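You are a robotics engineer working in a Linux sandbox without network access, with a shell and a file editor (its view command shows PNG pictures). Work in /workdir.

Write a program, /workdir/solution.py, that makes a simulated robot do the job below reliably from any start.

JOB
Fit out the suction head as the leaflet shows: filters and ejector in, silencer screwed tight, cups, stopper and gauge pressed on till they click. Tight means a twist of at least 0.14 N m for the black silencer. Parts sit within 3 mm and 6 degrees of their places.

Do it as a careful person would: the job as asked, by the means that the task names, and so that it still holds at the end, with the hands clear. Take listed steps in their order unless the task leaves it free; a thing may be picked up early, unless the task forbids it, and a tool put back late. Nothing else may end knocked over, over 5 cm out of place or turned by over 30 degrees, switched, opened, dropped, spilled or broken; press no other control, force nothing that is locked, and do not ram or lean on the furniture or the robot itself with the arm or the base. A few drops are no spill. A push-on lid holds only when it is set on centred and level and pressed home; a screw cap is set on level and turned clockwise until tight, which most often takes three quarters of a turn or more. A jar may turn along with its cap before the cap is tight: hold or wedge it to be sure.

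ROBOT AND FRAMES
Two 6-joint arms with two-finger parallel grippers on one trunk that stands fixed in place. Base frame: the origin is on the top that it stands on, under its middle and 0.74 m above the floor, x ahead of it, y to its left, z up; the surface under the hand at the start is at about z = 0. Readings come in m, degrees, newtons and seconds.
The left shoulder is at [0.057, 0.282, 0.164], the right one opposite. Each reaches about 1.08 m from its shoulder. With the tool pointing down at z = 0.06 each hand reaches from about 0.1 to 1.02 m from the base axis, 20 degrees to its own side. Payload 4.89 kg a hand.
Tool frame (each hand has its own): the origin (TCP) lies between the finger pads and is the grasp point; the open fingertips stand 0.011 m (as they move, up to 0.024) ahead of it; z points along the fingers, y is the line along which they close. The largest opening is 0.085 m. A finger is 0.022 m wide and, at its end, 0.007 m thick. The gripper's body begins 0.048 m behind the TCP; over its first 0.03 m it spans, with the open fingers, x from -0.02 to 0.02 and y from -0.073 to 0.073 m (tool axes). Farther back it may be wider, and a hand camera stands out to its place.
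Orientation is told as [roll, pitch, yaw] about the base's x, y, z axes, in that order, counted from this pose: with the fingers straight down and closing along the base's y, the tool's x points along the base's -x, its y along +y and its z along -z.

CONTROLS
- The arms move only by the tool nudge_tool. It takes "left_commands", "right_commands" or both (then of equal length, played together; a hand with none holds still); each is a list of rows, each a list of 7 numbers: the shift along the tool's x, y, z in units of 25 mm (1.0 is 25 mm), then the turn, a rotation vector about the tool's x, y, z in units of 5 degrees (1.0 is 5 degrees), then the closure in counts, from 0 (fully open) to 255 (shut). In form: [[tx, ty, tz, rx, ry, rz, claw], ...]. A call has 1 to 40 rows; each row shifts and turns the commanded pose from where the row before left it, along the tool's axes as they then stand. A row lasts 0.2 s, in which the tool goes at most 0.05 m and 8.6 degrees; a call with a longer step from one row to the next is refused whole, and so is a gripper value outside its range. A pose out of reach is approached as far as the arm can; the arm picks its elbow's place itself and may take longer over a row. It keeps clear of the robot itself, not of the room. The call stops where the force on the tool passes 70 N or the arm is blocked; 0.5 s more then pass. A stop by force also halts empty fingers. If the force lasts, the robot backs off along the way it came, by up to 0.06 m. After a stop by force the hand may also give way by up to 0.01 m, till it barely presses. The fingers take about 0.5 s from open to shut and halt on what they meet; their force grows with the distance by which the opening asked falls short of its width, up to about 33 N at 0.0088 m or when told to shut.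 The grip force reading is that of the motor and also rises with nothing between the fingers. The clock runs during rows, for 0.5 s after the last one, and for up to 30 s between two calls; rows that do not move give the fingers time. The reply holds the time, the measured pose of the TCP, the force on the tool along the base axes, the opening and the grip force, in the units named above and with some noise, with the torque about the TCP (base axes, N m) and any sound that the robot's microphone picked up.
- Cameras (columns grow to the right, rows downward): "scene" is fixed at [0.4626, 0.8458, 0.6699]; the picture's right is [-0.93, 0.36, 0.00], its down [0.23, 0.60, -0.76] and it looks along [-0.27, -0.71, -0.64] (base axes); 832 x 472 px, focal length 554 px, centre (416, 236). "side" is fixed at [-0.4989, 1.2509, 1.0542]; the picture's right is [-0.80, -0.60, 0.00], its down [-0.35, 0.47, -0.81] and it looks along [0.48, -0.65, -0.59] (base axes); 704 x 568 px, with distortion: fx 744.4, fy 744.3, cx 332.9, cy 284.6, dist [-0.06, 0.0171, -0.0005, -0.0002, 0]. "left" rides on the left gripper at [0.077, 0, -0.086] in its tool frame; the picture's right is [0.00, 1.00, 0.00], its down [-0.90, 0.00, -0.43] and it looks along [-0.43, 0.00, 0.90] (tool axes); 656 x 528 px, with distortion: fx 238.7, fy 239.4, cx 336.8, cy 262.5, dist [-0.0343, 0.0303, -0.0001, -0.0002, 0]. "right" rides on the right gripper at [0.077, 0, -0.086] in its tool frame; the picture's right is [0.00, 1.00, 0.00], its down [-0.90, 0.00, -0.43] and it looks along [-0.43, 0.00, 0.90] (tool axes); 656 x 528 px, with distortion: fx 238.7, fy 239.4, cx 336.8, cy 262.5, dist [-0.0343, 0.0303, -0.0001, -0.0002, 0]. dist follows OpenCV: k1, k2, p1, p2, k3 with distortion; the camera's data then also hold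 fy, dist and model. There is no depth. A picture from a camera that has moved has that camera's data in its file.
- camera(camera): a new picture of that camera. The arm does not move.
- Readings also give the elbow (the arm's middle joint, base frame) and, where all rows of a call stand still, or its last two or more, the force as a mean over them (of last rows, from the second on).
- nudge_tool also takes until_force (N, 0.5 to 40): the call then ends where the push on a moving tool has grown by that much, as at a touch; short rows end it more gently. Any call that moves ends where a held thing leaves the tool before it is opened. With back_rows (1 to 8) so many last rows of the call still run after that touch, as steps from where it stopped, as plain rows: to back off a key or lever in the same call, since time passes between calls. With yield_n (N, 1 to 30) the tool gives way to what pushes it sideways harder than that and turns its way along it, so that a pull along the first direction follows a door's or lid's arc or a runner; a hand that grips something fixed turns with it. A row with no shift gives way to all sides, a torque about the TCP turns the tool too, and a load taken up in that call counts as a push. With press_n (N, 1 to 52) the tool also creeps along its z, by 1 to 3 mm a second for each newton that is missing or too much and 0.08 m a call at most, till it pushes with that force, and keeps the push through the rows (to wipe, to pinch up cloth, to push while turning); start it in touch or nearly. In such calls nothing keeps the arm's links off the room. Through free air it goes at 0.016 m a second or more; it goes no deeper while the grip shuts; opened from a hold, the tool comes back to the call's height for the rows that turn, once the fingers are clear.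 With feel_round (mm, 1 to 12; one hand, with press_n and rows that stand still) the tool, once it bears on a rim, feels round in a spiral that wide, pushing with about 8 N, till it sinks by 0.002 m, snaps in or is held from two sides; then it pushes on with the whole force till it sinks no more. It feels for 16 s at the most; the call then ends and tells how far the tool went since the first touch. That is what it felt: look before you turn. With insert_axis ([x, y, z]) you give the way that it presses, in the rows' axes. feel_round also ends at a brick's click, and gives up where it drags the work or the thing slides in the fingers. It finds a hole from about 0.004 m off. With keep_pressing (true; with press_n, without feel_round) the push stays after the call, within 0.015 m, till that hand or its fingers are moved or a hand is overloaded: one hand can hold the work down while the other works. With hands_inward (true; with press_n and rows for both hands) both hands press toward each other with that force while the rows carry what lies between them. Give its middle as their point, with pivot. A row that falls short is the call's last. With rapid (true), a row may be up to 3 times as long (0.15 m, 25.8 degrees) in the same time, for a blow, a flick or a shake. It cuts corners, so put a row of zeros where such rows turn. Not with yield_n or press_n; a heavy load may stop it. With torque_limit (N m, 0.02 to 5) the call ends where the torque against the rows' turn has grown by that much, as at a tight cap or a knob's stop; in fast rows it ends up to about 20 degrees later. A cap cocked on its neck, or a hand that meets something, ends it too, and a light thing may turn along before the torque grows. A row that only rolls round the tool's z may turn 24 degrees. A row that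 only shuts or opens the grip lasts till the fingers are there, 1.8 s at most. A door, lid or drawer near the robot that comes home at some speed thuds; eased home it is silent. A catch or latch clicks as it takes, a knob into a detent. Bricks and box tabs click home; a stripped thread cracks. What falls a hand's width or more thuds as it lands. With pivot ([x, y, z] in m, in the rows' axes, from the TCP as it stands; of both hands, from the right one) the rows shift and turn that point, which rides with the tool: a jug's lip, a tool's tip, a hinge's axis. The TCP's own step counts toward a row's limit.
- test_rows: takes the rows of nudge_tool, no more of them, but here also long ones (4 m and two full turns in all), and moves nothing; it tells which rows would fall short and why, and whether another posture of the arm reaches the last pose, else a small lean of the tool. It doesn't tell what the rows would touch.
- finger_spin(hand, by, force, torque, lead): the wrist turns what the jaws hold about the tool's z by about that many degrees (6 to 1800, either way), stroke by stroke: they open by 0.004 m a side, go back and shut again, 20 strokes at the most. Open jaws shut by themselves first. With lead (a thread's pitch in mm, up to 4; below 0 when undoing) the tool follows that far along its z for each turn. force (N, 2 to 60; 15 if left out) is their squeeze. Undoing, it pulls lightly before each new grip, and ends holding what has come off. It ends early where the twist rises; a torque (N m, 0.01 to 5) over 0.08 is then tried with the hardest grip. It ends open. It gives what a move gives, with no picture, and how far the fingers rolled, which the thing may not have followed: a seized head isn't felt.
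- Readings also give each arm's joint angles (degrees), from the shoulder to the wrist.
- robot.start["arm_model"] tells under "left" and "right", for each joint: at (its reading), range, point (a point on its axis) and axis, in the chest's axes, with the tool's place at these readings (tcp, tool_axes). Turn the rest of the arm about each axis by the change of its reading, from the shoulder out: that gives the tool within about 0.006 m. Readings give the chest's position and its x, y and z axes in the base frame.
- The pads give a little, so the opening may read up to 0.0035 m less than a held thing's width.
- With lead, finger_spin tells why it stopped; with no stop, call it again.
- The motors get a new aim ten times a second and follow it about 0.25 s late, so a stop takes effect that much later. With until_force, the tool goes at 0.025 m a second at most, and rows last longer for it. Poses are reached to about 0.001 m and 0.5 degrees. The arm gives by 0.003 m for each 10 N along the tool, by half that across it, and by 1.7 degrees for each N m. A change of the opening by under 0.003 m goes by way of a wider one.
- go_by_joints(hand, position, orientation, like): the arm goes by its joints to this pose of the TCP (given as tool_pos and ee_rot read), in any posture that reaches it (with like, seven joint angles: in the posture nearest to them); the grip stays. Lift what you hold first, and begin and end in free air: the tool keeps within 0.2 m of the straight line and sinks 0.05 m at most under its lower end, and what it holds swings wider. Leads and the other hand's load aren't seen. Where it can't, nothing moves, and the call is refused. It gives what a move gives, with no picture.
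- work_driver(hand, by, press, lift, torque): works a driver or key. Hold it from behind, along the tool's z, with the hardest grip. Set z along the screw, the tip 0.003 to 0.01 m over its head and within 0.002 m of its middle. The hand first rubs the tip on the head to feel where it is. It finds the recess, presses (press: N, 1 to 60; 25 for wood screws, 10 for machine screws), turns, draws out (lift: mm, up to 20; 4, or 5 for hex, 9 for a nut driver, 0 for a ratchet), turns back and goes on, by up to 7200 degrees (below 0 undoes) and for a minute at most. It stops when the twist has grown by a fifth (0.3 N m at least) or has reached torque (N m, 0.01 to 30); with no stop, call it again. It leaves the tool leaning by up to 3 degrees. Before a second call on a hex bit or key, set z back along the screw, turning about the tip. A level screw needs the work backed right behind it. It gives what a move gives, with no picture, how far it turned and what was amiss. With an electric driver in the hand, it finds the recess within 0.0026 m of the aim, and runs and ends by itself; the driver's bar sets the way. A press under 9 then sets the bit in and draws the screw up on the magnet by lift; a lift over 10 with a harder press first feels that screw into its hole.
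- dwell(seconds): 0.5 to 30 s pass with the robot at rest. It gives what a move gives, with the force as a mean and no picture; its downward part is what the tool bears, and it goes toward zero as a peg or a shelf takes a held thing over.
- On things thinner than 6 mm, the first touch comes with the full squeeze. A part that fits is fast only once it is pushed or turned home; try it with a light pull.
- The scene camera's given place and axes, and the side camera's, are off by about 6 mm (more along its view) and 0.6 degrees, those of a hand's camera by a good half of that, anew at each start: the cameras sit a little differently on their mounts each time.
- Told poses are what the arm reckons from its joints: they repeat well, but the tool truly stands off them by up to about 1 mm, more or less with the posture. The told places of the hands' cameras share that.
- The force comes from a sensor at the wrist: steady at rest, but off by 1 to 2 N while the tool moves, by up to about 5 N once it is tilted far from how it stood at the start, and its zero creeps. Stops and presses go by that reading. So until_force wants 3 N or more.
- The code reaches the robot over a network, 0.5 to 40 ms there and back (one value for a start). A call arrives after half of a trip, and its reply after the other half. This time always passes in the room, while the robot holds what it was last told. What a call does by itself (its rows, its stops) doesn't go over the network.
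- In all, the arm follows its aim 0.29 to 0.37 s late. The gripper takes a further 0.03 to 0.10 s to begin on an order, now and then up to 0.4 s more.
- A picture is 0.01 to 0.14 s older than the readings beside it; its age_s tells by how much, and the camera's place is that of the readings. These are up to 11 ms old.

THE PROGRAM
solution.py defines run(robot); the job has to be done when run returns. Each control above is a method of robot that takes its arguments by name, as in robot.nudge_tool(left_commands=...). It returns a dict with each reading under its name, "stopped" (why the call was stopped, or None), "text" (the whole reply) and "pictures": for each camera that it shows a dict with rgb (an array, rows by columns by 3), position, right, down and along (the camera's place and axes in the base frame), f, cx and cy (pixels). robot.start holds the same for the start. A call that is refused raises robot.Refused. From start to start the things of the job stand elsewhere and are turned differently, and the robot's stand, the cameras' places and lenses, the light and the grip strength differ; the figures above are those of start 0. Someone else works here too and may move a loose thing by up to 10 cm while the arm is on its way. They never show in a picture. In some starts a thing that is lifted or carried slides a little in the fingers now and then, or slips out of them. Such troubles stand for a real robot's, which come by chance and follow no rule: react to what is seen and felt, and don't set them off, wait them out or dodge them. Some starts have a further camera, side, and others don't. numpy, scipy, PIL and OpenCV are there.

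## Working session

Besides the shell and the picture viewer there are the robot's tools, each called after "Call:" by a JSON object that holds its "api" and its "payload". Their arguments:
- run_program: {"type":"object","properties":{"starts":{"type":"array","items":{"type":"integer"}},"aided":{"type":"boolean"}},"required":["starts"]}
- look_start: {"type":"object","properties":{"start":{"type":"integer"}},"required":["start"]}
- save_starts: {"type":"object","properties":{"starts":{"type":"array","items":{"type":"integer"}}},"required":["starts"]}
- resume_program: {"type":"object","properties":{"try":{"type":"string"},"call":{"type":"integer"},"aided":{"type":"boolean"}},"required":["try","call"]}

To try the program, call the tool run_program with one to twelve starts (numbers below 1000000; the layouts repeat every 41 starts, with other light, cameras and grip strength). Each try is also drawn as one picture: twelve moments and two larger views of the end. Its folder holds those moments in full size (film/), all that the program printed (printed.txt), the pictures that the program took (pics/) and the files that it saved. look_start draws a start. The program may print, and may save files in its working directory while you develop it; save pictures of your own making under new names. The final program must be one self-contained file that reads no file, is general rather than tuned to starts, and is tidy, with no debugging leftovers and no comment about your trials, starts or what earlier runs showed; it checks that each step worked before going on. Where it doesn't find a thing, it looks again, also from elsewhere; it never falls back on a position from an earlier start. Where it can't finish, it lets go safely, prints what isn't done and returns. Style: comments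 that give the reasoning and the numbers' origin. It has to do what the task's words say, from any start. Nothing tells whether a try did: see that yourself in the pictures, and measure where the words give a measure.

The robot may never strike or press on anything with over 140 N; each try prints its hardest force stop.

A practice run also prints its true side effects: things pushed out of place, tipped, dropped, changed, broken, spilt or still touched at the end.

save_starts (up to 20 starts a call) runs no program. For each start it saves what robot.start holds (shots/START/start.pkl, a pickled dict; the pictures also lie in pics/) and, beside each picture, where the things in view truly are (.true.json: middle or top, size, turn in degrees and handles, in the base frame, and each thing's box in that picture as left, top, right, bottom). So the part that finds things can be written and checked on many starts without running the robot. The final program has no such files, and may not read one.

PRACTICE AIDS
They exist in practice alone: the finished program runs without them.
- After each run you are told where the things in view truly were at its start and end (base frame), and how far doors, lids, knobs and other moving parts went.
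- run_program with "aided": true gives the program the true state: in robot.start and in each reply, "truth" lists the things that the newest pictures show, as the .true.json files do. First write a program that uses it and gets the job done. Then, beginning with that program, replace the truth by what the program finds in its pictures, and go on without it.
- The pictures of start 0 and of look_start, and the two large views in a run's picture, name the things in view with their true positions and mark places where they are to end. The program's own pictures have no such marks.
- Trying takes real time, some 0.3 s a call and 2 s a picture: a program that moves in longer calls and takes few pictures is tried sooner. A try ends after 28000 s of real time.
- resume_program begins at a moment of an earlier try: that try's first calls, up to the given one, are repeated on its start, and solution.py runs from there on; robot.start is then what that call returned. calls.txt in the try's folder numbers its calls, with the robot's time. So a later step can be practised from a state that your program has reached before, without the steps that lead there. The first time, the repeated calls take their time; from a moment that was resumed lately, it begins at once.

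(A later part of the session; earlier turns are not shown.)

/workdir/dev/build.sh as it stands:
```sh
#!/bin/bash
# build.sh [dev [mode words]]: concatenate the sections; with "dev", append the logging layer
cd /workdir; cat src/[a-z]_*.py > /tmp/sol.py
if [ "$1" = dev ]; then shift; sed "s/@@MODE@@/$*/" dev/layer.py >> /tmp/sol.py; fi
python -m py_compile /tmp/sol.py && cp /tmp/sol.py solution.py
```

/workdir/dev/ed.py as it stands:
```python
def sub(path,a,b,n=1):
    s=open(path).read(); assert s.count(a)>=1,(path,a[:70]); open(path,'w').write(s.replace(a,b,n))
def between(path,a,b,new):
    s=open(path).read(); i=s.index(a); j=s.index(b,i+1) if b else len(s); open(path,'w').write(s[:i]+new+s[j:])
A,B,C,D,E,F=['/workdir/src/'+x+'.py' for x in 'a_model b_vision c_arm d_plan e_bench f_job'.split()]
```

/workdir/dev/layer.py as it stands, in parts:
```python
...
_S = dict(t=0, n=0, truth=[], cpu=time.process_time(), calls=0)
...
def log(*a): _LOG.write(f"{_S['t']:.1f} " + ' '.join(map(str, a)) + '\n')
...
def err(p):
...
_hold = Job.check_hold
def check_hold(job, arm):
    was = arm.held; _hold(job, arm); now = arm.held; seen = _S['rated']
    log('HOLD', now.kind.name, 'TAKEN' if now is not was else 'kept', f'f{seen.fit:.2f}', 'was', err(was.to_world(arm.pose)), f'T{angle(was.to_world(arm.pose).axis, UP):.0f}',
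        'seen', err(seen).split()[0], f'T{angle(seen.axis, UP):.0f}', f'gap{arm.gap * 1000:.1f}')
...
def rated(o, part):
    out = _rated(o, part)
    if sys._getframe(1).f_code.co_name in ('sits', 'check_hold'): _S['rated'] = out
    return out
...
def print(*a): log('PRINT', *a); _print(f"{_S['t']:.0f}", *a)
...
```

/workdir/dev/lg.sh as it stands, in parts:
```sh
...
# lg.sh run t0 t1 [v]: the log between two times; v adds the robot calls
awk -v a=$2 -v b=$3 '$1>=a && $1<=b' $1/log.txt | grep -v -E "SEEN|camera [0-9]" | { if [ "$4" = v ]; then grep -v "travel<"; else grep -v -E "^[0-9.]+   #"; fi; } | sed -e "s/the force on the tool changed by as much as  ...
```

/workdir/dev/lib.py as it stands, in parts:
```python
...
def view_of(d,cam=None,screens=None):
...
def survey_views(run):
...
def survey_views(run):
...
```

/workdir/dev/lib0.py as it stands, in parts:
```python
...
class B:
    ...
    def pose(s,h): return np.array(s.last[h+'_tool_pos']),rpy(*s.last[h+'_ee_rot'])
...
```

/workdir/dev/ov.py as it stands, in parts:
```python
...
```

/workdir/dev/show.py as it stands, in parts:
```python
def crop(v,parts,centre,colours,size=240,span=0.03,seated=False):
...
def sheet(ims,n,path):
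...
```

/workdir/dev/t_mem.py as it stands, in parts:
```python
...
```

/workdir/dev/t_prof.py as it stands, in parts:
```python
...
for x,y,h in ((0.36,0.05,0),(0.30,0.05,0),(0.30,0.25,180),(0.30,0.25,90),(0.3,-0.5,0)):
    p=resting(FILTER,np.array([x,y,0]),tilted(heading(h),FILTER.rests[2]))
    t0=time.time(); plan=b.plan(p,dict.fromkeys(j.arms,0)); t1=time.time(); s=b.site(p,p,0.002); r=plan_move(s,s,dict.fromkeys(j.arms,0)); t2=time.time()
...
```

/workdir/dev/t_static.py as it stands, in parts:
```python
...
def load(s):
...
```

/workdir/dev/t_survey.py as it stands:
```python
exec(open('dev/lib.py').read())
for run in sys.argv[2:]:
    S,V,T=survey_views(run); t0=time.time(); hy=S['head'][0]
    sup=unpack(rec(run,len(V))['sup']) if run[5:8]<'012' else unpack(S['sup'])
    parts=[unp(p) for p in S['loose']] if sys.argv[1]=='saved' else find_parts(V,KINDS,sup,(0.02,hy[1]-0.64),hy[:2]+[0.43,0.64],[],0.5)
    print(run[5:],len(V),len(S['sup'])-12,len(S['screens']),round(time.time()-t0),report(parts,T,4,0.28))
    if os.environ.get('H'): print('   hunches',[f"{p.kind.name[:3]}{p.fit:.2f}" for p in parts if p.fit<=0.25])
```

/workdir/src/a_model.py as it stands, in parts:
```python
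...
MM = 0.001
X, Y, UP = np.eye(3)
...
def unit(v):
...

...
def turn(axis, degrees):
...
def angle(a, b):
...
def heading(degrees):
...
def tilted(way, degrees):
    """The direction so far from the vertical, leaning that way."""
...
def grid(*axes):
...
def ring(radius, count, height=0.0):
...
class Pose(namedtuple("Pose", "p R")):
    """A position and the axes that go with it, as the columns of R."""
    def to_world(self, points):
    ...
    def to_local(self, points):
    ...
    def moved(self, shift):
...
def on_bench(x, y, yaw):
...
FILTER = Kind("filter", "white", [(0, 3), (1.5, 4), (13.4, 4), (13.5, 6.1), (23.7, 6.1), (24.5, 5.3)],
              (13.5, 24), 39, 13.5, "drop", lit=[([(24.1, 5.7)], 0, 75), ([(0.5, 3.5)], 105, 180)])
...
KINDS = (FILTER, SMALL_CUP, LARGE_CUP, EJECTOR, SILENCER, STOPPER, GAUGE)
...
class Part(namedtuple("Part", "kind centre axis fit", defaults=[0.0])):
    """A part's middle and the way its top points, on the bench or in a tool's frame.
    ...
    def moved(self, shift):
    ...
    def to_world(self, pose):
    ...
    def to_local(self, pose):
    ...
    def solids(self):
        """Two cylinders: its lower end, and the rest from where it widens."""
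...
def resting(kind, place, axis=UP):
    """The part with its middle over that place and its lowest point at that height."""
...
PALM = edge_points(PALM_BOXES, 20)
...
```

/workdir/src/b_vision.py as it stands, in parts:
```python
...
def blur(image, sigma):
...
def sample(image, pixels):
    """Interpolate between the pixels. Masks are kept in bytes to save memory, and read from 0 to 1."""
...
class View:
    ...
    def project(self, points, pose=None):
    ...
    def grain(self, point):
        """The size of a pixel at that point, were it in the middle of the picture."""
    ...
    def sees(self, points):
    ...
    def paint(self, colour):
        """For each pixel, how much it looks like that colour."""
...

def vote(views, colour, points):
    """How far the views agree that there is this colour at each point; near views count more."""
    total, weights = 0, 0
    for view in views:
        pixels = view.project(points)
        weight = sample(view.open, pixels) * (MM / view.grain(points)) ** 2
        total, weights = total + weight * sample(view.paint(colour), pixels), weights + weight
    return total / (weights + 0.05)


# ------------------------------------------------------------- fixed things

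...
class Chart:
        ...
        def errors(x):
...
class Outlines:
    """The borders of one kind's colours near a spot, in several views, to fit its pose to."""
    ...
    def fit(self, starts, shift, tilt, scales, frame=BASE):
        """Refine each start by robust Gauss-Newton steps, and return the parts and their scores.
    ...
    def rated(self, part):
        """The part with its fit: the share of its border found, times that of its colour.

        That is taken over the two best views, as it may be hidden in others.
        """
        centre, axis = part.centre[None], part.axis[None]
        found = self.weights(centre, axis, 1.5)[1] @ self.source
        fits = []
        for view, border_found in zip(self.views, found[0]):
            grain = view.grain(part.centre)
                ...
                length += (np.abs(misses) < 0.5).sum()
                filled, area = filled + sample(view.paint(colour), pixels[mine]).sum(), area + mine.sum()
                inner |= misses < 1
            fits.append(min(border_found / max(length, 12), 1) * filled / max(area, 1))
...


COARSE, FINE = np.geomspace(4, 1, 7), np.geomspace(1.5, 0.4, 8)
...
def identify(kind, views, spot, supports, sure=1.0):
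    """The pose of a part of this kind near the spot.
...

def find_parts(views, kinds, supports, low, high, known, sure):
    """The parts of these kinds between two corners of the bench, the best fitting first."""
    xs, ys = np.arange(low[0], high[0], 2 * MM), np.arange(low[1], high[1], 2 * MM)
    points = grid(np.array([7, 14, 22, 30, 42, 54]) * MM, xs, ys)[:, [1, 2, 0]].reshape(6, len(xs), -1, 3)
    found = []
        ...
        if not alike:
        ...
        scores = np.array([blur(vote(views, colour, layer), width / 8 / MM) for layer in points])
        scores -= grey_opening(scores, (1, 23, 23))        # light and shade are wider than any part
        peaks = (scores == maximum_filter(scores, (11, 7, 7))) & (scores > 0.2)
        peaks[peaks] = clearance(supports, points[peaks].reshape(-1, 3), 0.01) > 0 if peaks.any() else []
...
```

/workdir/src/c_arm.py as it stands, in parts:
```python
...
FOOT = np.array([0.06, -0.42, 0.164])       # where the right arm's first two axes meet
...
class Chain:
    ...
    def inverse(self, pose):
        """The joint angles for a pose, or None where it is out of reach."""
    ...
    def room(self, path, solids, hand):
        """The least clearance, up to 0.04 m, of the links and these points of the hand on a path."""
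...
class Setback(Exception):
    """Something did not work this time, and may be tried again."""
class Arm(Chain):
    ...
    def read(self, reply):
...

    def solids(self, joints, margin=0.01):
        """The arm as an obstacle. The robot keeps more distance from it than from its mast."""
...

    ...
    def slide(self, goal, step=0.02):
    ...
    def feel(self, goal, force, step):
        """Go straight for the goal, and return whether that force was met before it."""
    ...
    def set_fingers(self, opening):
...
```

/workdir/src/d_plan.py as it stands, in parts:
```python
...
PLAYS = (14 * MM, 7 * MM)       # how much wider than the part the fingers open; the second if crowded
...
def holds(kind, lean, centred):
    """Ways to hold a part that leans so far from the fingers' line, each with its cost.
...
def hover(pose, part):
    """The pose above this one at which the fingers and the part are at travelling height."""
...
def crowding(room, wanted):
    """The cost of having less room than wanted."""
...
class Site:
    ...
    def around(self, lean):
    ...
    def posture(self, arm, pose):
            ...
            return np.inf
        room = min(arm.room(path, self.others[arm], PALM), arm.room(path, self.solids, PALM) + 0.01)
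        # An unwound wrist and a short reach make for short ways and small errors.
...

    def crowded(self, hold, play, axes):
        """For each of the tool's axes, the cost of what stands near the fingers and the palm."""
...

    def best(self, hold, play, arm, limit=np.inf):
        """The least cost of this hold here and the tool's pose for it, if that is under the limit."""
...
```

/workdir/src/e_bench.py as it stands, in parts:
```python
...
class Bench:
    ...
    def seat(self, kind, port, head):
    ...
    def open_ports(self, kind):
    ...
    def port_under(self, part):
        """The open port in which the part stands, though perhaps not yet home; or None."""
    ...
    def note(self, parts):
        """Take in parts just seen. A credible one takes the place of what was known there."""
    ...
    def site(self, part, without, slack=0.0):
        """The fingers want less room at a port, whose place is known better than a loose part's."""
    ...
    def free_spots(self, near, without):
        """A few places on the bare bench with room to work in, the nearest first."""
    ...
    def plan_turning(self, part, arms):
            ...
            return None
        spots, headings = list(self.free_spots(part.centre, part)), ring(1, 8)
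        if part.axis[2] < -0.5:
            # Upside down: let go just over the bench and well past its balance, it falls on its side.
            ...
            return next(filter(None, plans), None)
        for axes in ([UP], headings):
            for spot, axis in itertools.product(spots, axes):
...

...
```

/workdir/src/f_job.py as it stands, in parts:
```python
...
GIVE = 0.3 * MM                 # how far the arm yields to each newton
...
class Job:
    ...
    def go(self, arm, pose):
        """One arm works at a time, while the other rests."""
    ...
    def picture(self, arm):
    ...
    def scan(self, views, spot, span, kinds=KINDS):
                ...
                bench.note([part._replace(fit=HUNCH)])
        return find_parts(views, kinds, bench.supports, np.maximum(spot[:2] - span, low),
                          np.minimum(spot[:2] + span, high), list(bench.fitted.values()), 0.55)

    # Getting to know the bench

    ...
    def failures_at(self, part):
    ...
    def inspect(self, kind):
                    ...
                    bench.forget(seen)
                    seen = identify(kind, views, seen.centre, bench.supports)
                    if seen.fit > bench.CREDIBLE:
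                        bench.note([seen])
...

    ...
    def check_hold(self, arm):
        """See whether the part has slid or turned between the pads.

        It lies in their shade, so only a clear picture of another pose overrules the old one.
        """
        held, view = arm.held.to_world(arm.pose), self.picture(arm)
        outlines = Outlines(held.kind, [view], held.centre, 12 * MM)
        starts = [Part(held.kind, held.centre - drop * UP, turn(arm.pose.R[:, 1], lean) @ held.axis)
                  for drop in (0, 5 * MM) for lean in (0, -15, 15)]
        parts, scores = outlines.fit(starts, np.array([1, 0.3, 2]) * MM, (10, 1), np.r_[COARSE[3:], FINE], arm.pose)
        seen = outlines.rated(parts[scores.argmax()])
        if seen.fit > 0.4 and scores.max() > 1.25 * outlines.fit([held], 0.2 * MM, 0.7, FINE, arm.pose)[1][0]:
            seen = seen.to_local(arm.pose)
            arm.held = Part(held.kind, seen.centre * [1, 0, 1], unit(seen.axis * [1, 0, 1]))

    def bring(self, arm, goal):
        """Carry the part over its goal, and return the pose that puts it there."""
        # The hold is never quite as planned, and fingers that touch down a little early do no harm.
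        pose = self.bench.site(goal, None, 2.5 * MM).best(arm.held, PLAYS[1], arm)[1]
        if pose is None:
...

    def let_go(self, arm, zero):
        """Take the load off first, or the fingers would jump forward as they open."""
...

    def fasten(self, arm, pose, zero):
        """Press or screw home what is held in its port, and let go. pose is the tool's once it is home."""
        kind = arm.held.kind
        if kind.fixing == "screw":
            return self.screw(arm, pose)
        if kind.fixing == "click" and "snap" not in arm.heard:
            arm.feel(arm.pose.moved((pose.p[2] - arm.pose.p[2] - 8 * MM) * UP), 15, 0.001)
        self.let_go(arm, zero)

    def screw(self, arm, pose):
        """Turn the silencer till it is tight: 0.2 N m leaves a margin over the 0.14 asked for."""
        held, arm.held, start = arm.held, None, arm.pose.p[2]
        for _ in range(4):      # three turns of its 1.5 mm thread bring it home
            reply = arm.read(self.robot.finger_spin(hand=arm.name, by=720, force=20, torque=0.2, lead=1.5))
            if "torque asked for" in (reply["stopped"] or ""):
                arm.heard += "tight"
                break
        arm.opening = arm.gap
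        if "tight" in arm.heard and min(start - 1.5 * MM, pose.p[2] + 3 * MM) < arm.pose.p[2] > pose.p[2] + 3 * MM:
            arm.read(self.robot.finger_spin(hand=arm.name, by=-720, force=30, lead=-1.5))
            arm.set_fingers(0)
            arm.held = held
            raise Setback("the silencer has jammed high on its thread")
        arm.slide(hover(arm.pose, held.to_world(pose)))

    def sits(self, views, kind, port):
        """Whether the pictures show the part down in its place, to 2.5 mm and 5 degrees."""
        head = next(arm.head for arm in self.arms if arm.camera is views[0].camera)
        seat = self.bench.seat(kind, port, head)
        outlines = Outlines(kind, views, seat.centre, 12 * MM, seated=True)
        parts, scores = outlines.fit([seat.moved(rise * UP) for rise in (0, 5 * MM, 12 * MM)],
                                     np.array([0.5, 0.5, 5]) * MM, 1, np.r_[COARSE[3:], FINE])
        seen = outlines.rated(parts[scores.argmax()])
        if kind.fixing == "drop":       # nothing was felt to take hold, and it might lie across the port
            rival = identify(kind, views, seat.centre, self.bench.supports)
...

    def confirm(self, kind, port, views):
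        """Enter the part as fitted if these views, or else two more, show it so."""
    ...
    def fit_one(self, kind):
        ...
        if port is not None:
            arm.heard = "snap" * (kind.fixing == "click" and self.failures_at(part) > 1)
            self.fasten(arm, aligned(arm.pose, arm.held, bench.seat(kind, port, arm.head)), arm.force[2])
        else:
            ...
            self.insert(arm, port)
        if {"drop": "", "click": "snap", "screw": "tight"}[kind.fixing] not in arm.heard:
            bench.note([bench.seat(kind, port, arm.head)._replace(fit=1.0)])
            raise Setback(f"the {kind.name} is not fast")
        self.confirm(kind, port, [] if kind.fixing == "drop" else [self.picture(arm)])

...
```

```bash
cd /workdir; export OMP_NUM_THREADS=1; cat > /tmp/t.py <<'E'
exec(open('/workdir/dev/lib.py').read())
class R: start=pickle.load(open('/workdir/shots/6/start.pkl','rb'))
j=Job(R); b=j.bench; b.head=on_bench(0.2,-0.2,0); b.screens=[]; b.supports=[]; b.loose=[]
arm=j.arms[0]
for xy in ((0.42,0.3),(0.38,0.48),(0.3,0.2)):
 for hd in range(0,360,45):
  p=resting(FILTER,np.array([*xy,0]),tilted(heading(hd),90)); u=resting(FILTER,p.centre*[1,1,0]); s,t=b.site(p,p),b.site(u,p); o=[]
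  for L in (-45,45):
    h=[h for c,h in holds(FILTER,L,False) if np.isfinite(s.crowded(h,PLAYS[0],s.around(L)[0]).min())][0]
    ax,c=s.around(L); i=c.argmin(); pose=Pose(p.centre-ax[i]@h.centre,ax[i]); path=[arm.inverse(pose),arm.inverse(hover(pose,p))]
    o.append(f"L{L} {s.best(h,PLAYS[0],arm)[0]:.1f} {t.best(h,PLAYS[1],arm)[0]:.1f} "+('noik' if path[0] is None or path[1] is None else f"lee{min(map(arm.leeway,path))*1000:.0f} room{arm.room(path,s.solids,PALM)*1000:.0f} links{arm.room(path,s.solids,PALM[:1])*1000:.0f}"))
  print(xy,hd,o)
E
python /tmp/t.py
```

```text
(0.42, 0.3) 0 ['L-45 3.9 inf lee104 room38 links40', 'L45 inf 2.4 noik']
(0.42, 0.3) 45 ['L-45 3.9 inf lee151 room38 links40', 'L45 inf 2.4 lee151 room13 links40']
(0.42, 0.3) 90 ['L-45 3.9 inf lee83 room38 links40', 'L45 inf 2.4 lee83 room13 links40']
(0.42, 0.3) 135 ['L-45 inf inf noik', 'L45 inf 2.4 noik']
(0.42, 0.3) 180 ['L-45 inf inf noik', 'L45 inf 2.4 noik']
(0.42, 0.3) 225 ['L-45 4.1 inf lee50 room38 links40', 'L45 inf 2.4 lee50 room13 links40']
(0.42, 0.3) 270 ['L-45 4.0 inf lee29 room38 links40', 'L45 inf 2.4 lee58 room13 links40']
(0.42, 0.3) 315 ['L-45 3.9 inf lee41 room38 links40', 'L45 inf 2.4 lee66 room13 links40']
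(0.38, 0.48) 0 ['L-45 3.9 inf lee62 room38 links40', 'L45 inf 2.4 lee78 room13 links40']
(0.38, 0.48) 45 ['L-45 3.9 inf lee120 room38 links40', 'L45 inf 2.4 noik']
(0.38, 0.48) 90 ['L-45 3.9 inf lee113 room38 links40', 'L45 inf 2.4 lee113 room13 links40']
(0.38, 0.48) 135 ['L-45 inf inf noik', 'L45 inf 2.4 noik']
(0.38, 0.48) 180 ['L-45 inf inf noik', 'L45 inf 2.4 noik']
(0.38, 0.48) 225 ['L-45 inf inf noik', 'L45 inf 2.4 noik']
(0.38, 0.48) 270 ['L-45 4.0 inf lee38 room38 links40', 'L45 inf 2.4 lee45 room13 links40']
(0.38, 0.48) 315 ['L-45 3.9 inf lee17 room38 links40', 'L45 inf 2.4 lee57 room13 links40']
(0.3, 0.2) 0 ['L-45 3.9 inf lee130 room38 links40', 'L45 inf 2.4 noik']
(0.3, 0.2) 45 ['L-45 3.9 inf lee96 room38 links40', 'L45 inf 2.4 lee96 room13 links40']
(0.3, 0.2) 90 ['L-45 inf inf noik', 'L45 inf 2.4 noik']
(0.3, 0.2) 135 ['L-45 inf inf noik', 'L45 inf 2.4 noik']
(0.3, 0.2) 180 ['L-45 inf inf noik', 'L45 inf 2.4 noik']
(0.3, 0.2) 225 ['L-45 4.0 inf lee34 room38 links40', 'L45 inf 2.4 lee61 room13 links40']
(0.3, 0.2) 270 ['L-45 3.9 inf lee21 room38 links40', 'L45 inf 2.4 lee60 room13 links40']
(0.3, 0.2) 315 ['L-45 3.9 inf lee73 room38 links40', 'L45 inf 2.4 lee86 room13 links40']
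```

```bash
cd /workdir; export OMP_NUM_THREADS=1; python - <<'E'
exec(open('dev/ed.py').read())
between(D,'''        room = min(arm.room(path, self.others''','''    def crowded(''','''        solids = self.solids + self.others[arm]
        room = min(arm.room(path[:1], solids, -0.1 * UP[None]), arm.room(path[1:], solids, PALM))
        # An unwound wrist and a short reach make for short ways and small errors.
        return (crowding(room, 0.04) * (1 if room > 0.015 else np.inf) + 0.3 * (path[0][5] / 150) ** 2
                + np.linalg.norm(pose.p - FOOT * arm.mirror) ** 2)

''')
sub(C,'def solids(self, joints, margin=0.01):','def solids(self, joints, margin=0.015):')
sub(E,'''        spots, headings = list(self.free_spots(part.centre, part)), ring(1, 8)''','''        spots, headings = list(self.free_spots(part.centre, part)), ring(1, 8)
        lying = [tilted(way, 90 if 90 in part.kind.rests else part.kind.rests[2]) for way in headings]''')
sub(E,'for axes in ([UP], headings):','for axes in ([UP], lying):')
E
python -c "
exec(open('dev/lib.py').read())
for k in KINDS: print(k.name,np.round(k.rests,2),k.width)"; sed -i 's/FILTER.rests\[2\]/90/' dev/t_prof.py; python dev/t_prof.py 2>&1 | cut -c1-190 | head -20
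```

```text
filter [  0.   180.    80.07  90.  ] 0.012199999999999999
small cup [  0.   180.    85.74  86.21] 0.0268
large cup [  0.   180.    69.94  86.52] 0.0348
ejector [  0. 180.  90.] 0.0106
silencer [  0.   180.    90.    91.99] 0.0286
stopper [  0.   180.    69.15  90.  ] 0.0156
gauge [  0.   180.    45.91  90.  ] 0.039799999999999995
[0, 180, np.float64(80.07375449334829), np.float64(90.0)] [0.18633749 0.0960661  0.        ]
filter (360.0,50.0,6.1) T90 h0 f0.00 1.0 0.0 1.4 (np.float64(3.0), 'right', 'filter (360.0,40.0,6.1) T90 h90 f0.00', '(6.5,0.0,21.5)', array([-1.,  0., -0.]))
filter (300.0,50.0,6.1) T90 h0 f0.00 0.7 0.0 1.4 (np.float64(10.7), 'left', 'filter (380.0,100.0,12.2) T0 h0 f0.00', '(1.4,0.0,24.7)', array([ 0.87,  0.  , -0.5 ]))
filter (300.0,250.0,6.1) T90 h180 f0.00 0.7 0.0 1.1 (np.float64(2.8), 'left', 'filter (380.0,320.0,6.1) T90 h45 f0.00', '(-6.5,0.0,21.5)', array([ 1.,  0., -0.]))
filter (300.0,250.0,6.1) T90 h90 f0.00 0.7 0.0 1.4 (np.float64(2.7), 'left', 'filter (380.0,320.0,6.1) T90 h45 f0.00', '(6.5,0.0,21.5)', array([-1.,  0., -0.]))
filter (300.0,-500.0,6.1) T90 h0 f0.00 0.2 0.2 8.7 None
         2996164 function calls (2995004 primitive calls) in 3.585 seconds

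   Ordered by: cumulative time
   List reduced from 227 to 14 due to restriction <14>

   ncalls  tottime  percall  cumtime  percall filename:lineno(function)
        5    0.003    0.001    3.382    0.676 <string>:1419(plan)
       96    0.089    0.001    3.282    0.034 <string>:1251(plan_move)
    66212    0.389    0.000    2.939    0.000 <string>:1234(best)
        5    0.004    0.001    2.597    0.519 <string>:1391(plan_turning)
       10    0.004    0.000    1.710    0.171 <string>:1367(plan_fitting)
    65738    0.374    0.000    1.588    0.000 <string>:1219(crowded)
    12971    0.402    0.000    1.229    0.000 <string>:112(clearance)
        7    0.001    0.000    1.199    0.171 <string>:1412(goes_on)
```

```bash
cd /workdir; export OMP_NUM_THREADS=1; python - <<'E'
exec(open('dev/ed.py').read())
sub(E,'lying = [tilted(way, 90 if 90 in part.kind.rests else part.kind.rests[2]) for way in headings]','lying = [tilted(way, min(part.kind.rests, key=lambda tilt: abs(tilt - 90))) for way in headings]')
# ---- votes for several colours at once
between(B,'def vote(views, colour, points):','# ------------------------------------------------------------- fixed things','''def votes(views, colours, points):
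    """How far the views agree that there is each colour at each point; near views count more."""
    flat = points.reshape(-1, 3)
    totals, weights = np.zeros((len(colours), len(flat)), np.float32), np.zeros(len(flat), np.float32)
    for view in views:
        pixels = view.project(flat)
        seen = np.flatnonzero((pixels > 0).all(1) & (pixels < view.open.shape[::-1]).all(1))
        weight = sample(view.open, pixels[seen]) * (MM / view.grain(flat[seen])) ** 2
        seen, weight = seen[weight > 0], weight[weight > 0]
        weights[seen] += weight
        totals[:, seen] += weight * np.array([sample(view.paint(colour), pixels[seen]) for colour in colours])
    return (totals / (weights + 0.05)).reshape(len(colours), *points.shape[:-1])


def vote(views, colour, points):
    return votes(views, [colour], points)[0]


''')
between(B,'''    points = grid(np.array([7, 14''','''        scores -= grey_opening''','''    heights = np.array([7, 14, 22, 30, 42, 54, 66]) * MM
    points = grid(heights, xs, ys)[:, [1, 2, 0]].reshape(len(heights), len(xs), -1, 3)
    colours = [colour for colour in ("blue", "orange", "green", "red", "black", "lit")
               if any(colour in kind.pieces for kind in kinds)]
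    found = []
    for colour, layers in zip(colours, np.stack([votes(views, colours, layer) for layer in points], 1)):
        alike = [kind for kind in kinds if colour in kind.pieces]
        # A part's middle shows in its colour from all sides, and so does only that point.
        width = min(kind.width for kind in alike)
        scores = np.array([blur(layer, width / 8 / MM) for layer in layers])
''')
sub(B,'(scores == maximum_filter(scores, (11, 7, 7)))','(scores == maximum_filter(scores, (13, 7, 7)))')
sub(B,'''def find_parts(views''','''def seated(views, seat):
    """The part as it shows if it stands in its port, home or not."""
    outlines = Outlines(seat.kind, views, seat.centre, 12 * MM, seated=True)
    if len(outlines.grain) < 10:
        return seat
    parts, scores = outlines.fit([seat.moved(rise * UP) for rise in (0, 5 * MM, 12 * MM)],
                                 np.array([0.5, 0.5, 5]) * MM, 1, np.r_[COARSE[3:], FINE])
    return outlines.rated(parts[scores.argmax()])


def find_parts(views''')
# ---- job
between(F,'''        return find_parts(views, kinds, bench.supports, np.maximum''','''    # Getting to know''','''        seats = [bench.seat(kind, port, self.head_for(views)) for kind in kinds for port in bench.open_ports(kind)]
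        parts = [seated(views, seat) for seat in seats if np.abs(seat.centre - spot).max() < span]
        parts = [part for part in parts if part.fit > 0.45 and bench.port_under(part) is not None]
        return parts + find_parts(views, kinds, bench.supports, np.maximum(spot[:2] - span, low),
                                  np.minimum(spot[:2] + span, high), parts + list(bench.fitted.values()), 0.55)

    def head_for(self, views):
        return next(arm.head for arm in self.arms if arm.camera is views[0].camera)

''')
sub(F,'''                    seen = identify(kind, views, seen.centre, bench.supports)
''','''                    if bench.port_under(seen) is None:
                        seen = identify(kind, views, seen.centre, bench.supports)
''')
between(F,'''        """See whether the part has slid''','''    def bring(''','''        """See whether the part has slid or turned between the pads.

        Only a clear picture of another pose overrules the old one. A thin part lies too deep in
        the pads' shade for that, and has to find its way by feel.
        """
        if arm.held.kind.width < 14 * MM:
            return
        held, view = arm.held.to_world(arm.pose), self.picture(arm)
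        outlines = Outlines(held.kind, [view], held.centre, 12 * MM)
        starts = [Part(held.kind, held.centre - drop * UP, turn(arm.pose.R[:, 1], lean) @ held.axis)
                  for drop in (0, 5 * MM) for lean in (0, -15, 15)]
        parts, scores = outlines.fit(starts, np.array([1, 0.3, 2]) * MM, (10, 1), np.r_[COARSE[3:], FINE], arm.pose)
        seen = outlines.rated(parts[scores.argmax()])
        if seen.fit > 0.45 and scores.max() > 1.15 * outlines.fit([held], 0.4 * MM, 1, FINE, arm.pose)[1][0]:
            seen = seen.to_local(arm.pose)
            arm.held = Part(held.kind, seen.centre * [1, 0, 1], unit(seen.axis * [1, 0, 1]))

''')
between(F,'''    def fasten(''','''    def sits(''','''    def fasten(self, arm, pose, zero):
        """Press or screw home what is held in its port, and let go. pose is the tool's once it is home."""
        kind = arm.held.kind
        if kind.fixing == "screw":
            return self.screw(arm, pose)
        for force in (15, 25) if kind.fixing == "click" else ():        # a catch takes at 4 to 8 N
            if "snap" not in arm.heard:
                arm.feel(arm.pose.moved((pose.p[2] - arm.pose.p[2] - (force + 15) * GIVE) * UP), force, 0.001)
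        if kind.fixing == "click" and "snap" not in arm.heard:
            # It may have clicked before, unheard. Then it holds against a light pull.
            if not arm.feel(arm.pose.moved(10 * MM * UP), 4, 0.001):
                raise Setback(f"the {kind.name} does not click")
        self.let_go(arm, zero)

    def screw(self, arm, pose):
        """Turn the silencer till it is tight: 0.2 N m leaves a margin over the 0.14 asked for."""
        held, arm.held, tight = arm.held, None, False
        for _ in range(4):      # three turns of its 1.5 mm thread bring it home
            if not tight:
                reply = arm.read(self.robot.finger_spin(hand=arm.name, by=720, force=20, torque=0.2, lead=1.5))
                tight = "torque asked for" in (reply["stopped"] or "")
        arm.opening = arm.gap
        if tight and arm.pose.p[2] > pose.p[2] + 3 * MM:
            arm.read(self.robot.finger_spin(hand=arm.name, by=-720, force=30, lead=-1.5))
            arm.set_fingers(0)
            arm.held = held
            raise Setback("the silencer has jammed high on its thread")
        arm.slide(hover(arm.pose, held.to_world(pose)))
        if not tight:
            self.bench.note([held.to_world(pose)._replace(fit=1.0)])
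            raise Setback("the silencer does not get tight")

''')
between(F,'''        head = next(arm.head for arm in self.arms if arm.camera is views[0].camera)
        seat''','''        if kind.fixing == "drop":       # nothing''','''        seat = self.bench.seat(kind, port, self.head_for(views))
        seen = seated(views, seat)
''')
sub(F,'''            arm.heard = "snap" * (kind.fixing == "click" and self.failures_at(part) > 1)
''','''            arm.heard = ""
''')
between(F,'''        if {"drop": "", "click"''','''        self.confirm(kind, port, [] if''','')
E
python - <<'E'
exec(open('/workdir/dev/ed.py').read())
L='/workdir/dev/layer.py'
sub(L,'''    was = arm.held; _hold(job, arm); now = arm.held; seen = _S['rated']
''','''    was = arm.held; _hold(job, arm); now = arm.held; seen = _S.get('rated')
    if was.kind.width < 0.014:
        job.picture(arm); return log('HOLD', was.kind.name, 'was', err(was.to_world(arm.pose)), f'T{angle(was.to_world(arm.pose).axis, UP):.0f}', f'gap{arm.gap * 1000:.1f}')
''')
sub(L,"in ('sits', 'check_hold'): _S['rated'] = out","in ('seated', 'check_hold'): _S['rated'] = out")
E
awk '$1>=745 && $1<=892' runs/012_start6/log.txt | grep -v -E "travel<|camera" | sed -e 's/<fit_one//' | cut -c1-420
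```

```text
745.1   #438 slide<do_steps r n7  (262.8,-337.4,142.0) [-0.2, -14.7, -105.2] F [-0.6, 0.1, -1.5] gap28.7   
748.9 HOLD silencer kept f0.51 was err(-0.1,0.2,-0.2) trueT0 T0 seen err(0.6,0.8,1.2) T4 gap28.7
751.5   #442 slide<set_down r n6  (336.9,-335.3,66.8) [0.1, -15.1, -59.9] F [-1.4, 0.7, -0.6] gap28.7   
753.6   #443 feel<set_down<do_steps r n6 {'until_force': 3} (337.8,-334.8,48.5) [-0.2, -15.5, -59.8] F [-1.6, 0.4, -1.0] gap28.7   
755.8   #444 feel<set_down<do_steps r n10 {'until_force': 3} (338.0,-335.5,42.3) [-0.2, -15.5, -59.8] F [-0.8, 0.9, -0.3] gap28.7 stopped in row 7 (right hand): the force on the tool changed by as much as was asked; the commanded pose now l  
757.1   #445 set_fingers<let_go<set_down r n1  (338.0,-335.6,42.3) [0.1, -15.1, -59.9] F [-1.2, 0.3, -0.7] gap35.7   
759.7   #446 slide<let_go<set_down r n8  (337.0,-335.7,142.0) [0.1, -15.1, -59.9] F [-1.5, 0.4, -1.4] gap35.7   
759.7 CAND silencer (340.0,-340.0,19.0) T0 h0 f1.00
766.4 INSP silencer (342.5,-340.8,19.0) T0 h0 f0.27 err(1.5,0.2,0.0) trueT0
766.4 PLAN right cost1.2 lean0 hold(0.0,0.0,23.9) play14 goal 2
775.8   #455 feel<grip<do_steps r n22 {'until_force': 5} (343.3,-341.0,42.1) [-0.2, 0.0, -164.8] F [0.2, 0.8, -0.1] gap42.7   
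777.1   #456 set_fingers<grip<do_steps r n1  (343.3,-341.0,42.0) [-0.2, 0.0, -164.9] F [-0.5, 0.6, -0.7] gap28.7   
779.6   #457 slide<do_steps r n8  (341.8,-340.2,143.0) [0.3, 0.0, -165.4] F [-0.7, 0.6, -0.7] gap28.7   
787.1 HOLD silencer kept f0.83 was err(-1.1,-1.1,0.1) trueT0 T0 seen err(1.6,0.9,-0.8) T3 gap28.7
789.8   #461 slide<insert r n4  (211.4,37.0,121.2) [-0.3, -0.2, 60.0] F [-1.2, 0.2, -0.2] gap28.7   
793.8   #462 feel<insert<do_steps r n22 {'until_force': 4} (211.3,37.0,94.9) [-0.2, -0.1, 60.0] F [-1.0, 0.6, -0.9] gap28.7 stopped in row 16 (right hand): the force on the tool changed by as much as was asked; the commanded pose now   
797.5   #463 insert<do_steps r n5 {'press_n': 12, 'feel_round': 4} (210.2,36.6,87.6) [0.1, 0.1, 60.1] F [-0.7, 1.0, 1.4] gap28.3 stopped in row 5 (right hand): it sank and bears again, or is held from two sides; the commanded pose is now t {'the right tool went since the first touch': [-0.0014, -0.0006, -0.0071]} 
848.9   #464 screw<fasten<insert<do_steps r n0 {'by': 720, 'force': 20, 'torque': 0.2, 'lead': 1.5} (210.8,37.7,84.0) [0.4, -0.3, 60.5] F [-0.7, 0.9, -0.7] gap42.0  {'fingers rolled': 720.0, 'strokes': 6} 
886.9   #465 screw<fasten<insert<do_steps r n0 {'by': 720, 'force': 20, 'torque': 0.2, 'lead': 1.5} (211.5,38.0,82.4) [0.9, 0.0, 65.3] F [-0.9, 0.4, -1.2] gap42.0 the twist at the wrist rose to the torque asked for {'fingers rolled': 341.0, 'strokes': 5} 
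888.8   #466 slide<screw<fasten<insert r n5  (212.2,38.1,141.4) [0.8, 0.0, 65.3] F [-0.5, 0.0, -0.6] gap42.0   
888.8 SITS True 2 1 silencer (212.3,37.7,60.5) T0 h110 f0.73 vs seat (-0.0,-0.2,0.5) seat err(1.3,-0.1,0.0) trueT0
888.8 CAND stopper (332.4,96.3,13.0) T0 h0 f0.80
```

```bash
cd /workdir; export OMP_NUM_THREADS=1; python - <<'E'
exec(open('dev/ed.py').read())
sub(F,'''        held, arm.held, tight = arm.held, None, False
''','''        held, arm.held, tight, rolled = arm.held, None, False, 0
''')
sub(F,'''                tight = "torque asked for" in (reply["stopped"] or "")
''','''                tight = "torque asked for" in (reply["stopped"] or "")
                rolled += reply.get("fingers rolled", 0)
''')
sub(F,'if tight and arm.pose.p[2] > pose.p[2] + 3 * MM:','if tight and rolled < 360 and arm.pose.p[2] > pose.p[2] + 2 * MM:')
E
Z=290 python dev/ov.py 012_start6:93,94:341:-341 012_start6:90,91:263:-338
```

```text
012_start6:93,94:341:-341 silencer (342.5,-340.8,19.0) T0 h0 f0.26 (1.5,0.2,0.0) 0
012_start6:90,91:263:-338 silencer (261.7,-342.6,19.0) T0 h0 f0.54 (0.7,0.4,0.0) 0
```

View /tmp/a.png

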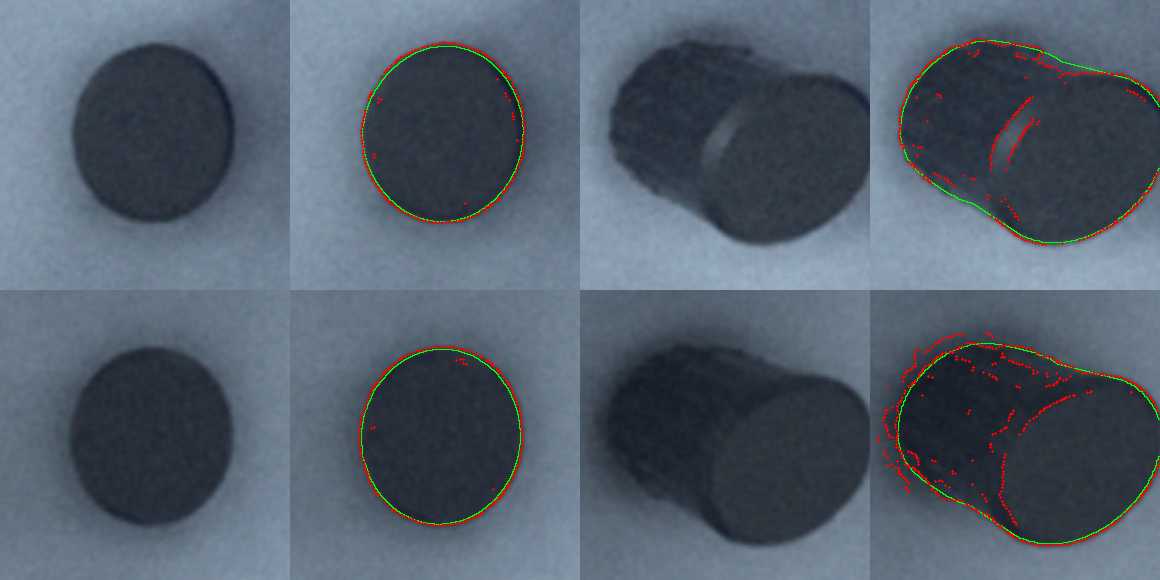

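```bash
cd /workdir; export OMP_NUM_THREADS=1; cat > /tmp/t.py <<'E'
exec(open('/workdir/dev/lib.py').read())
for run in sorted(glob.glob('runs/012_*')+glob.glob('runs/007_*')):
    o=[];tr=[]
    for n in range(0,100,1):
        if not os.path.exists(f'{run}/v{n:03d}.pkl'): break
        d=pickle.load(open(f'{run}/v{n:03d}.pkl','rb'))
        if 'stack' not in d: break
        ts=[t for t in d['truth'] or [] if t['name']=='black silencer' and np.linalg.norm(np.array(t['centre'])-d['pic']['position'])<0.42]
        if not ts or d['held']: continue
        v=view_of(d); c=np.array(ts[0]['centre'])
        if v.sees(c[None])[0]<1: continue
        P=c+ring(0.006,8); o.append((np.median(sample(v.light,v.project(P))),np.median(sample(v.light,v.project(c*[1,1,0]+ring(0.045,16))))))
    if o: o=np.array(o); print(run,len(o),np.round(np.percentile(o[:,0],[0,50,100]),2),'vs round',np.round(np.percentile(o[:,0]-o[:,1],[0,50,100]),2))
E
python /tmp/t.py
```

```text
runs/012_start0 29 [-1.37 -1.12 -0.92] vs round [-1.17 -1.01 -0.74]
runs/012_start11 2 [-1.06 -1.05 -1.03] vs round [-1.01 -0.99 -0.97]
runs/012_start15 9 [-1.31 -1.15 -0.99] vs round [-0.98 -0.78 -0.71]
runs/012_start3 14 [-1.24 -1.12 -1.03] vs round [-1.18 -1.08 -0.94]
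runs/012_start6 14 [-1.36 -1.01 -0.73] vs round [-0.99 -0.92 -0.68]
runs/012_start9 10 [-1.2  -1.02 -0.83] vs round [-0.94 -0.79 -0.46]
```

```bash
cd /workdir; export OMP_NUM_THREADS=1; python - <<'E'
exec(open('dev/ed.py').read())
sub(B,'''                filled, area = filled + sample(view.paint(colour), pixels[mine]).sum(), area + mine.sum()
''','''                paint = sample(view.paint(colour), pixels[mine])
                # In full light black plastic is only 0.75 darker than the bench.
                filled += np.minimum(paint * (2 if colour == "black" else 1), 1).sum()
                area += mine.sum()
''')
E
(H=1 python dev/t_survey.py redo runs/012_start0 runs/012_start6 > /tmp/o1 2>&1 &  python dev/t_close.py runs/012_start6 > /tmp/o2 2>&1; wait); cat /tmp/o1 /tmp/o2; ls runs/*/survey.pkl
```

```text
012_start0 28 18 4 21 15 ok mean [-0.5 -0.5  0.   0.7]; filte 2,-1,0 f0.34 T27/0; FALSE filte [ 444 -224   30] f0.36
   hunches ['sil0.19', 'sil0.17', 'sil0.15', 'gau0.13', 'sil0.13', 'gau0.13', 'gau0.12', 'gau0.11', 'gau0.05', 'gau0.05', 'gau0.05', 'gau0.05', 'lar0.05', 'gau0.05', 'fil0.05', 'fil0.05', 'fil0.05']
012_start6 26 18 4 17 16 ok mean [ 1.5  0.  -0.   0.7]; FALSE eject [  44 -150    5] f0.81
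   hunches ['sil0.23', 'sil0.22', 'sil0.14', 'gau0.13', 'gau0.12', 'gau0.08', 'fil0.07', 'fil0.07', 'gau0.07', 'gau0.06', 'fil0.05', 'gau0.05', 'fil0.05', 'gau0.05', 'gau0.05', 'gau0.05', 'gau0.05', 'gau0.05', 'gau0.05']
012_start6 34 filter (158.0,96.0,50.8) T0 h0 f0.30 (-0.0,-0.0,-0.2) T 0 0.6s
012_start6 44 filter (158.2,154.9,51.2) T6 h156 f0.30 (1.2,-0.1,0.2) T 0 0.8s
012_start6 44 filter (214.8,95.8,49.3) T0 h0 f0.37 (1.8,0.8,-1.7) T 0 0.5s
012_start6 54 filter (214.7,94.1,51.6) T10 h107 f0.53 (1.7,-0.9,0.6) T 0 0.5s
012_start6 76 filter (214.1,213.1,51.8) T10 h115 f0.64 (1.1,-0.9,0.8) T 0 0.4s
012_start6 88 filter (215.0,93.0,12.2) T0 h0 f0.00 (2.0,-2.0,-38.7) T 0 0.1s
012_start6 105 ejector (213.0,36.0,18.0) T0 h0 f0.00 (2.0,-2.0,-36.0) T 0 0.1s
012_start6 105 stopper (158.2,37.6,63.5) T175 h175 f0.76 (1.2,-0.4,12.5) T 0 0.2s
012_start6 107 filter (160.0,94.0,12.2) T0 h0 f0.00 (2.0,-2.0,-38.7) T 0 0.1s
012_start6 107 filter (141.3,146.0,11.8) T80 h-100 f0.00 (-15.7,-9.0,-39.2) T 0 0.1s
012_start6 107 filter (159.0,211.0,12.2) T0 h0 f0.00 (2.0,-2.0,-38.7) T 0 0.0s
012_start6 107 small cup (214.8,154.5,56.7) T0 h0 f0.82 (1.8,-0.5,-1.3) T 0 0.2s
filter 17 [0.9  0.22 0.07 0.43 0.54] [0.44 0.35 0.25 1.18 0.08] minfit 0.38
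large cup 15 [ 1.36 -0.07 -0.29  0.    0.8 ] [0.25 0.13 0.16 0.   0.05] minfit 0.71
silencer 4 [ 1.18  0.18 -0.15  0.    0.73] [0.34 0.34 0.25 0.   0.14] minfit 0.5
stopper 5 [ 1.47 -0.62  0.    0.    0.79] [0.21 0.09 0.   0.   0.06] minfit 0.69
ejector 3 [ 1.64  0.05 -0.07  0.    0.68] [0.19 0.15 0.1  0.   0.06] minfit 0.61
small cup 3 [ 1.32  0.06 -0.33  0.    0.78] [0.49 0.28 0.18 0.   0.05] minfit 0.71
gauge 2 [ 1.28 -0.45  0.04  0.    0.48] [0.27 0.12 0.54 0.   0.04] minfit 0.44
runs/009_start0/survey.pkl
runs/009_start6/survey.pkl
runs/010_start0/survey.pkl
runs/011_start0/survey.pkl
runs/011_start6/survey.pkl
runs/012_start0/survey.pkl
runs/012_start6/survey.pkl
```

```bash
cd /workdir; export OMP_NUM_THREADS=1; cat > dev/at.py <<'E'
"at.py run x y z: the four nearest survey pictures of a point"
exec(open('/workdir/dev/lib.py').read())
ims=[]
for a in sys.argv[1:]:
    run,x,y,z=a.split(':'); c=np.array([x,y,z],float)/1000; S,V,T=survey_views('runs/'+run)
    print([(t['name'],t['centre'],t['tilt']) for t in T if np.linalg.norm(c-t['centre'])<0.1])
    for v in sorted(V,key=lambda v:v.grain(c)+1-v.sees(c[None])[0])[:4]: ims.append(crop(v,[],c,[],size=260,span=0.07))
sheet(ims,4,'/tmp/a.png')
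E
python dev/at.py 012_start6:44:-150:5 012_start0:444:-224:30; grep -h "ejector" runs/012_start6/log.txt | head -5 | cut -c1-150
```

```text
[('white filter', [0.061, -0.078, 0.012], 0), ('green ejector cartridge', [0.055, -0.136, 0.018], 0)]
[('vacuum gauge', [0.449, -0.216, 0.023], 0)]
96.9 SEEN ejector (43.0,-150.7,5.3) T90 h-133 f0.78
96.9 SEEN ejector (56.5,-135.8,18.0) T0 h0 f0.76
678.6 CAND ejector (56.8,-136.0,18.0) T0 h0 f0.70
689.4 INSP ejector (56.7,-135.8,18.0) T0 h0 f0.75 err(1.7,0.2,0.0) trueT0
702.6 HOLD ejector TAKEN f0.70 was err(-0.1,1.3,0.3) trueT1 T0 seen err(0.0,0.8,-6.7) T14 gap10.9
```

View /tmp/a.png

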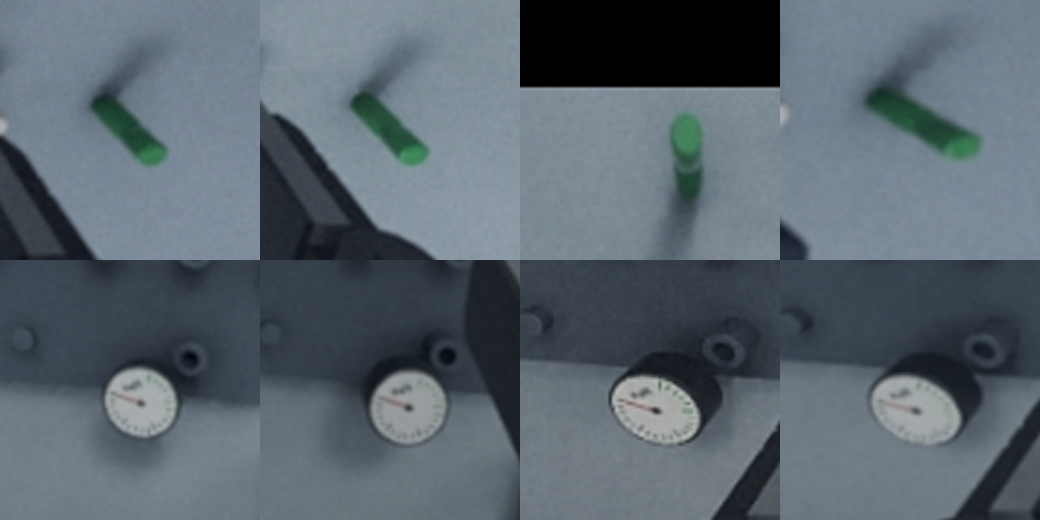

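```bash
cd /workdir; export OMP_NUM_THREADS=1; free -m; cat /sys/fs/cgroup/memory.max 2>/dev/null; cat dev/t_mem.py; python dev/t_mem.py; dev/build.sh dev; python -m pyflakes solution.py 2>&1 | head
```

```text
               total        used        free      shared  buff/cache   available
Mem:            3987         359        3223          13         627        3627
Swap:              0           0           0
exec(open('dev/lib.py').read())
import resource,cProfile,pstats
mem('import'); S,V,T=survey_views('runs/012_start6'); mem('views')
pr=cProfile.Profile(); pr.enable()
h=find_head(V[:12]); mem('head'); find_leaflet(V,h); mem('leaf'); find_bin(V); mem('bin'); find_trays(V,h); mem('trays'); hy=h.p
parts=find_parts(V,KINDS,unpack(S['sup']),(0.02,hy[1]-0.64),hy[:2]+[0.43,0.64],[],0.5); mem('parts'); pr.disable(); print(report(parts,T,4,0.28))
pstats.Stats(pr).sort_stats('cumtime').print_stats(16)
import 99 MB peak 99 now 0.3 s
views 176 MB peak 176 now 2.0 s
head 225 MB peak 197 now 2.6 s
leaf 225 MB peak 204 now 3.4 s
bin 248 MB peak 217 now 4.6 s
trays 280 MB peak 265 now 6.6 s
parts 388 MB peak 357 now 25.6 s
16 ok mean [ 1.5  0.  -0.   0.7]; FALSE eject [  44 -150    5] f0.81
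         2012008 function calls (2011114 primitive calls) in 22.815 seconds

   Ordered by: cumulative time
   List reduced from 309 to 16 due to restriction <16>

   ncalls  tottime  percall  cumtime  percall filename:lineno(function)
        1    0.037    0.037   18.218   18.218 <string>:886(find_parts)
       39    0.006    0.000   11.994    0.308 <string>:829(identify)
       31    1.833    0.059   10.140    0.327 <string>:536(votes)
      117    0.239    0.002    8.043    0.069 <string>:745(fit)
    23655    2.418    0.000    7.963    0.000 <string>:165(miss)
     9847    0.087    0.000    7.538    0.001 <string>:734(misses)
    29835    5.904    0.000    5.904    0.000 {built-in method scipy.ndimage._nd_image.geometric_transform}
       65    0.001    0.000    4.575    0.070 <string>:844(on_flat)
       24    0.003    0.000    4.338    0.181 <string>:550(vote)
    94114    4.204    0.000    4.204    0.000 {method 'reduce' of 'numpy.ufunc' objects}
        4    0.000    0.000    3.411    0.853 <string>:585(__init__)
     6180    0.047    0.000    3.092    0.001 <string>:396(sample)
     1641    0.033    0.000    2.464    0.002 <string>:739(weights)
       39    0.011    0.000    2.241    0.057 <string>:719(__init__)
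        1    0.000    0.000    2.050    2.050 <string>:645(find_trays)


python3.13: No module named pyflakes
```

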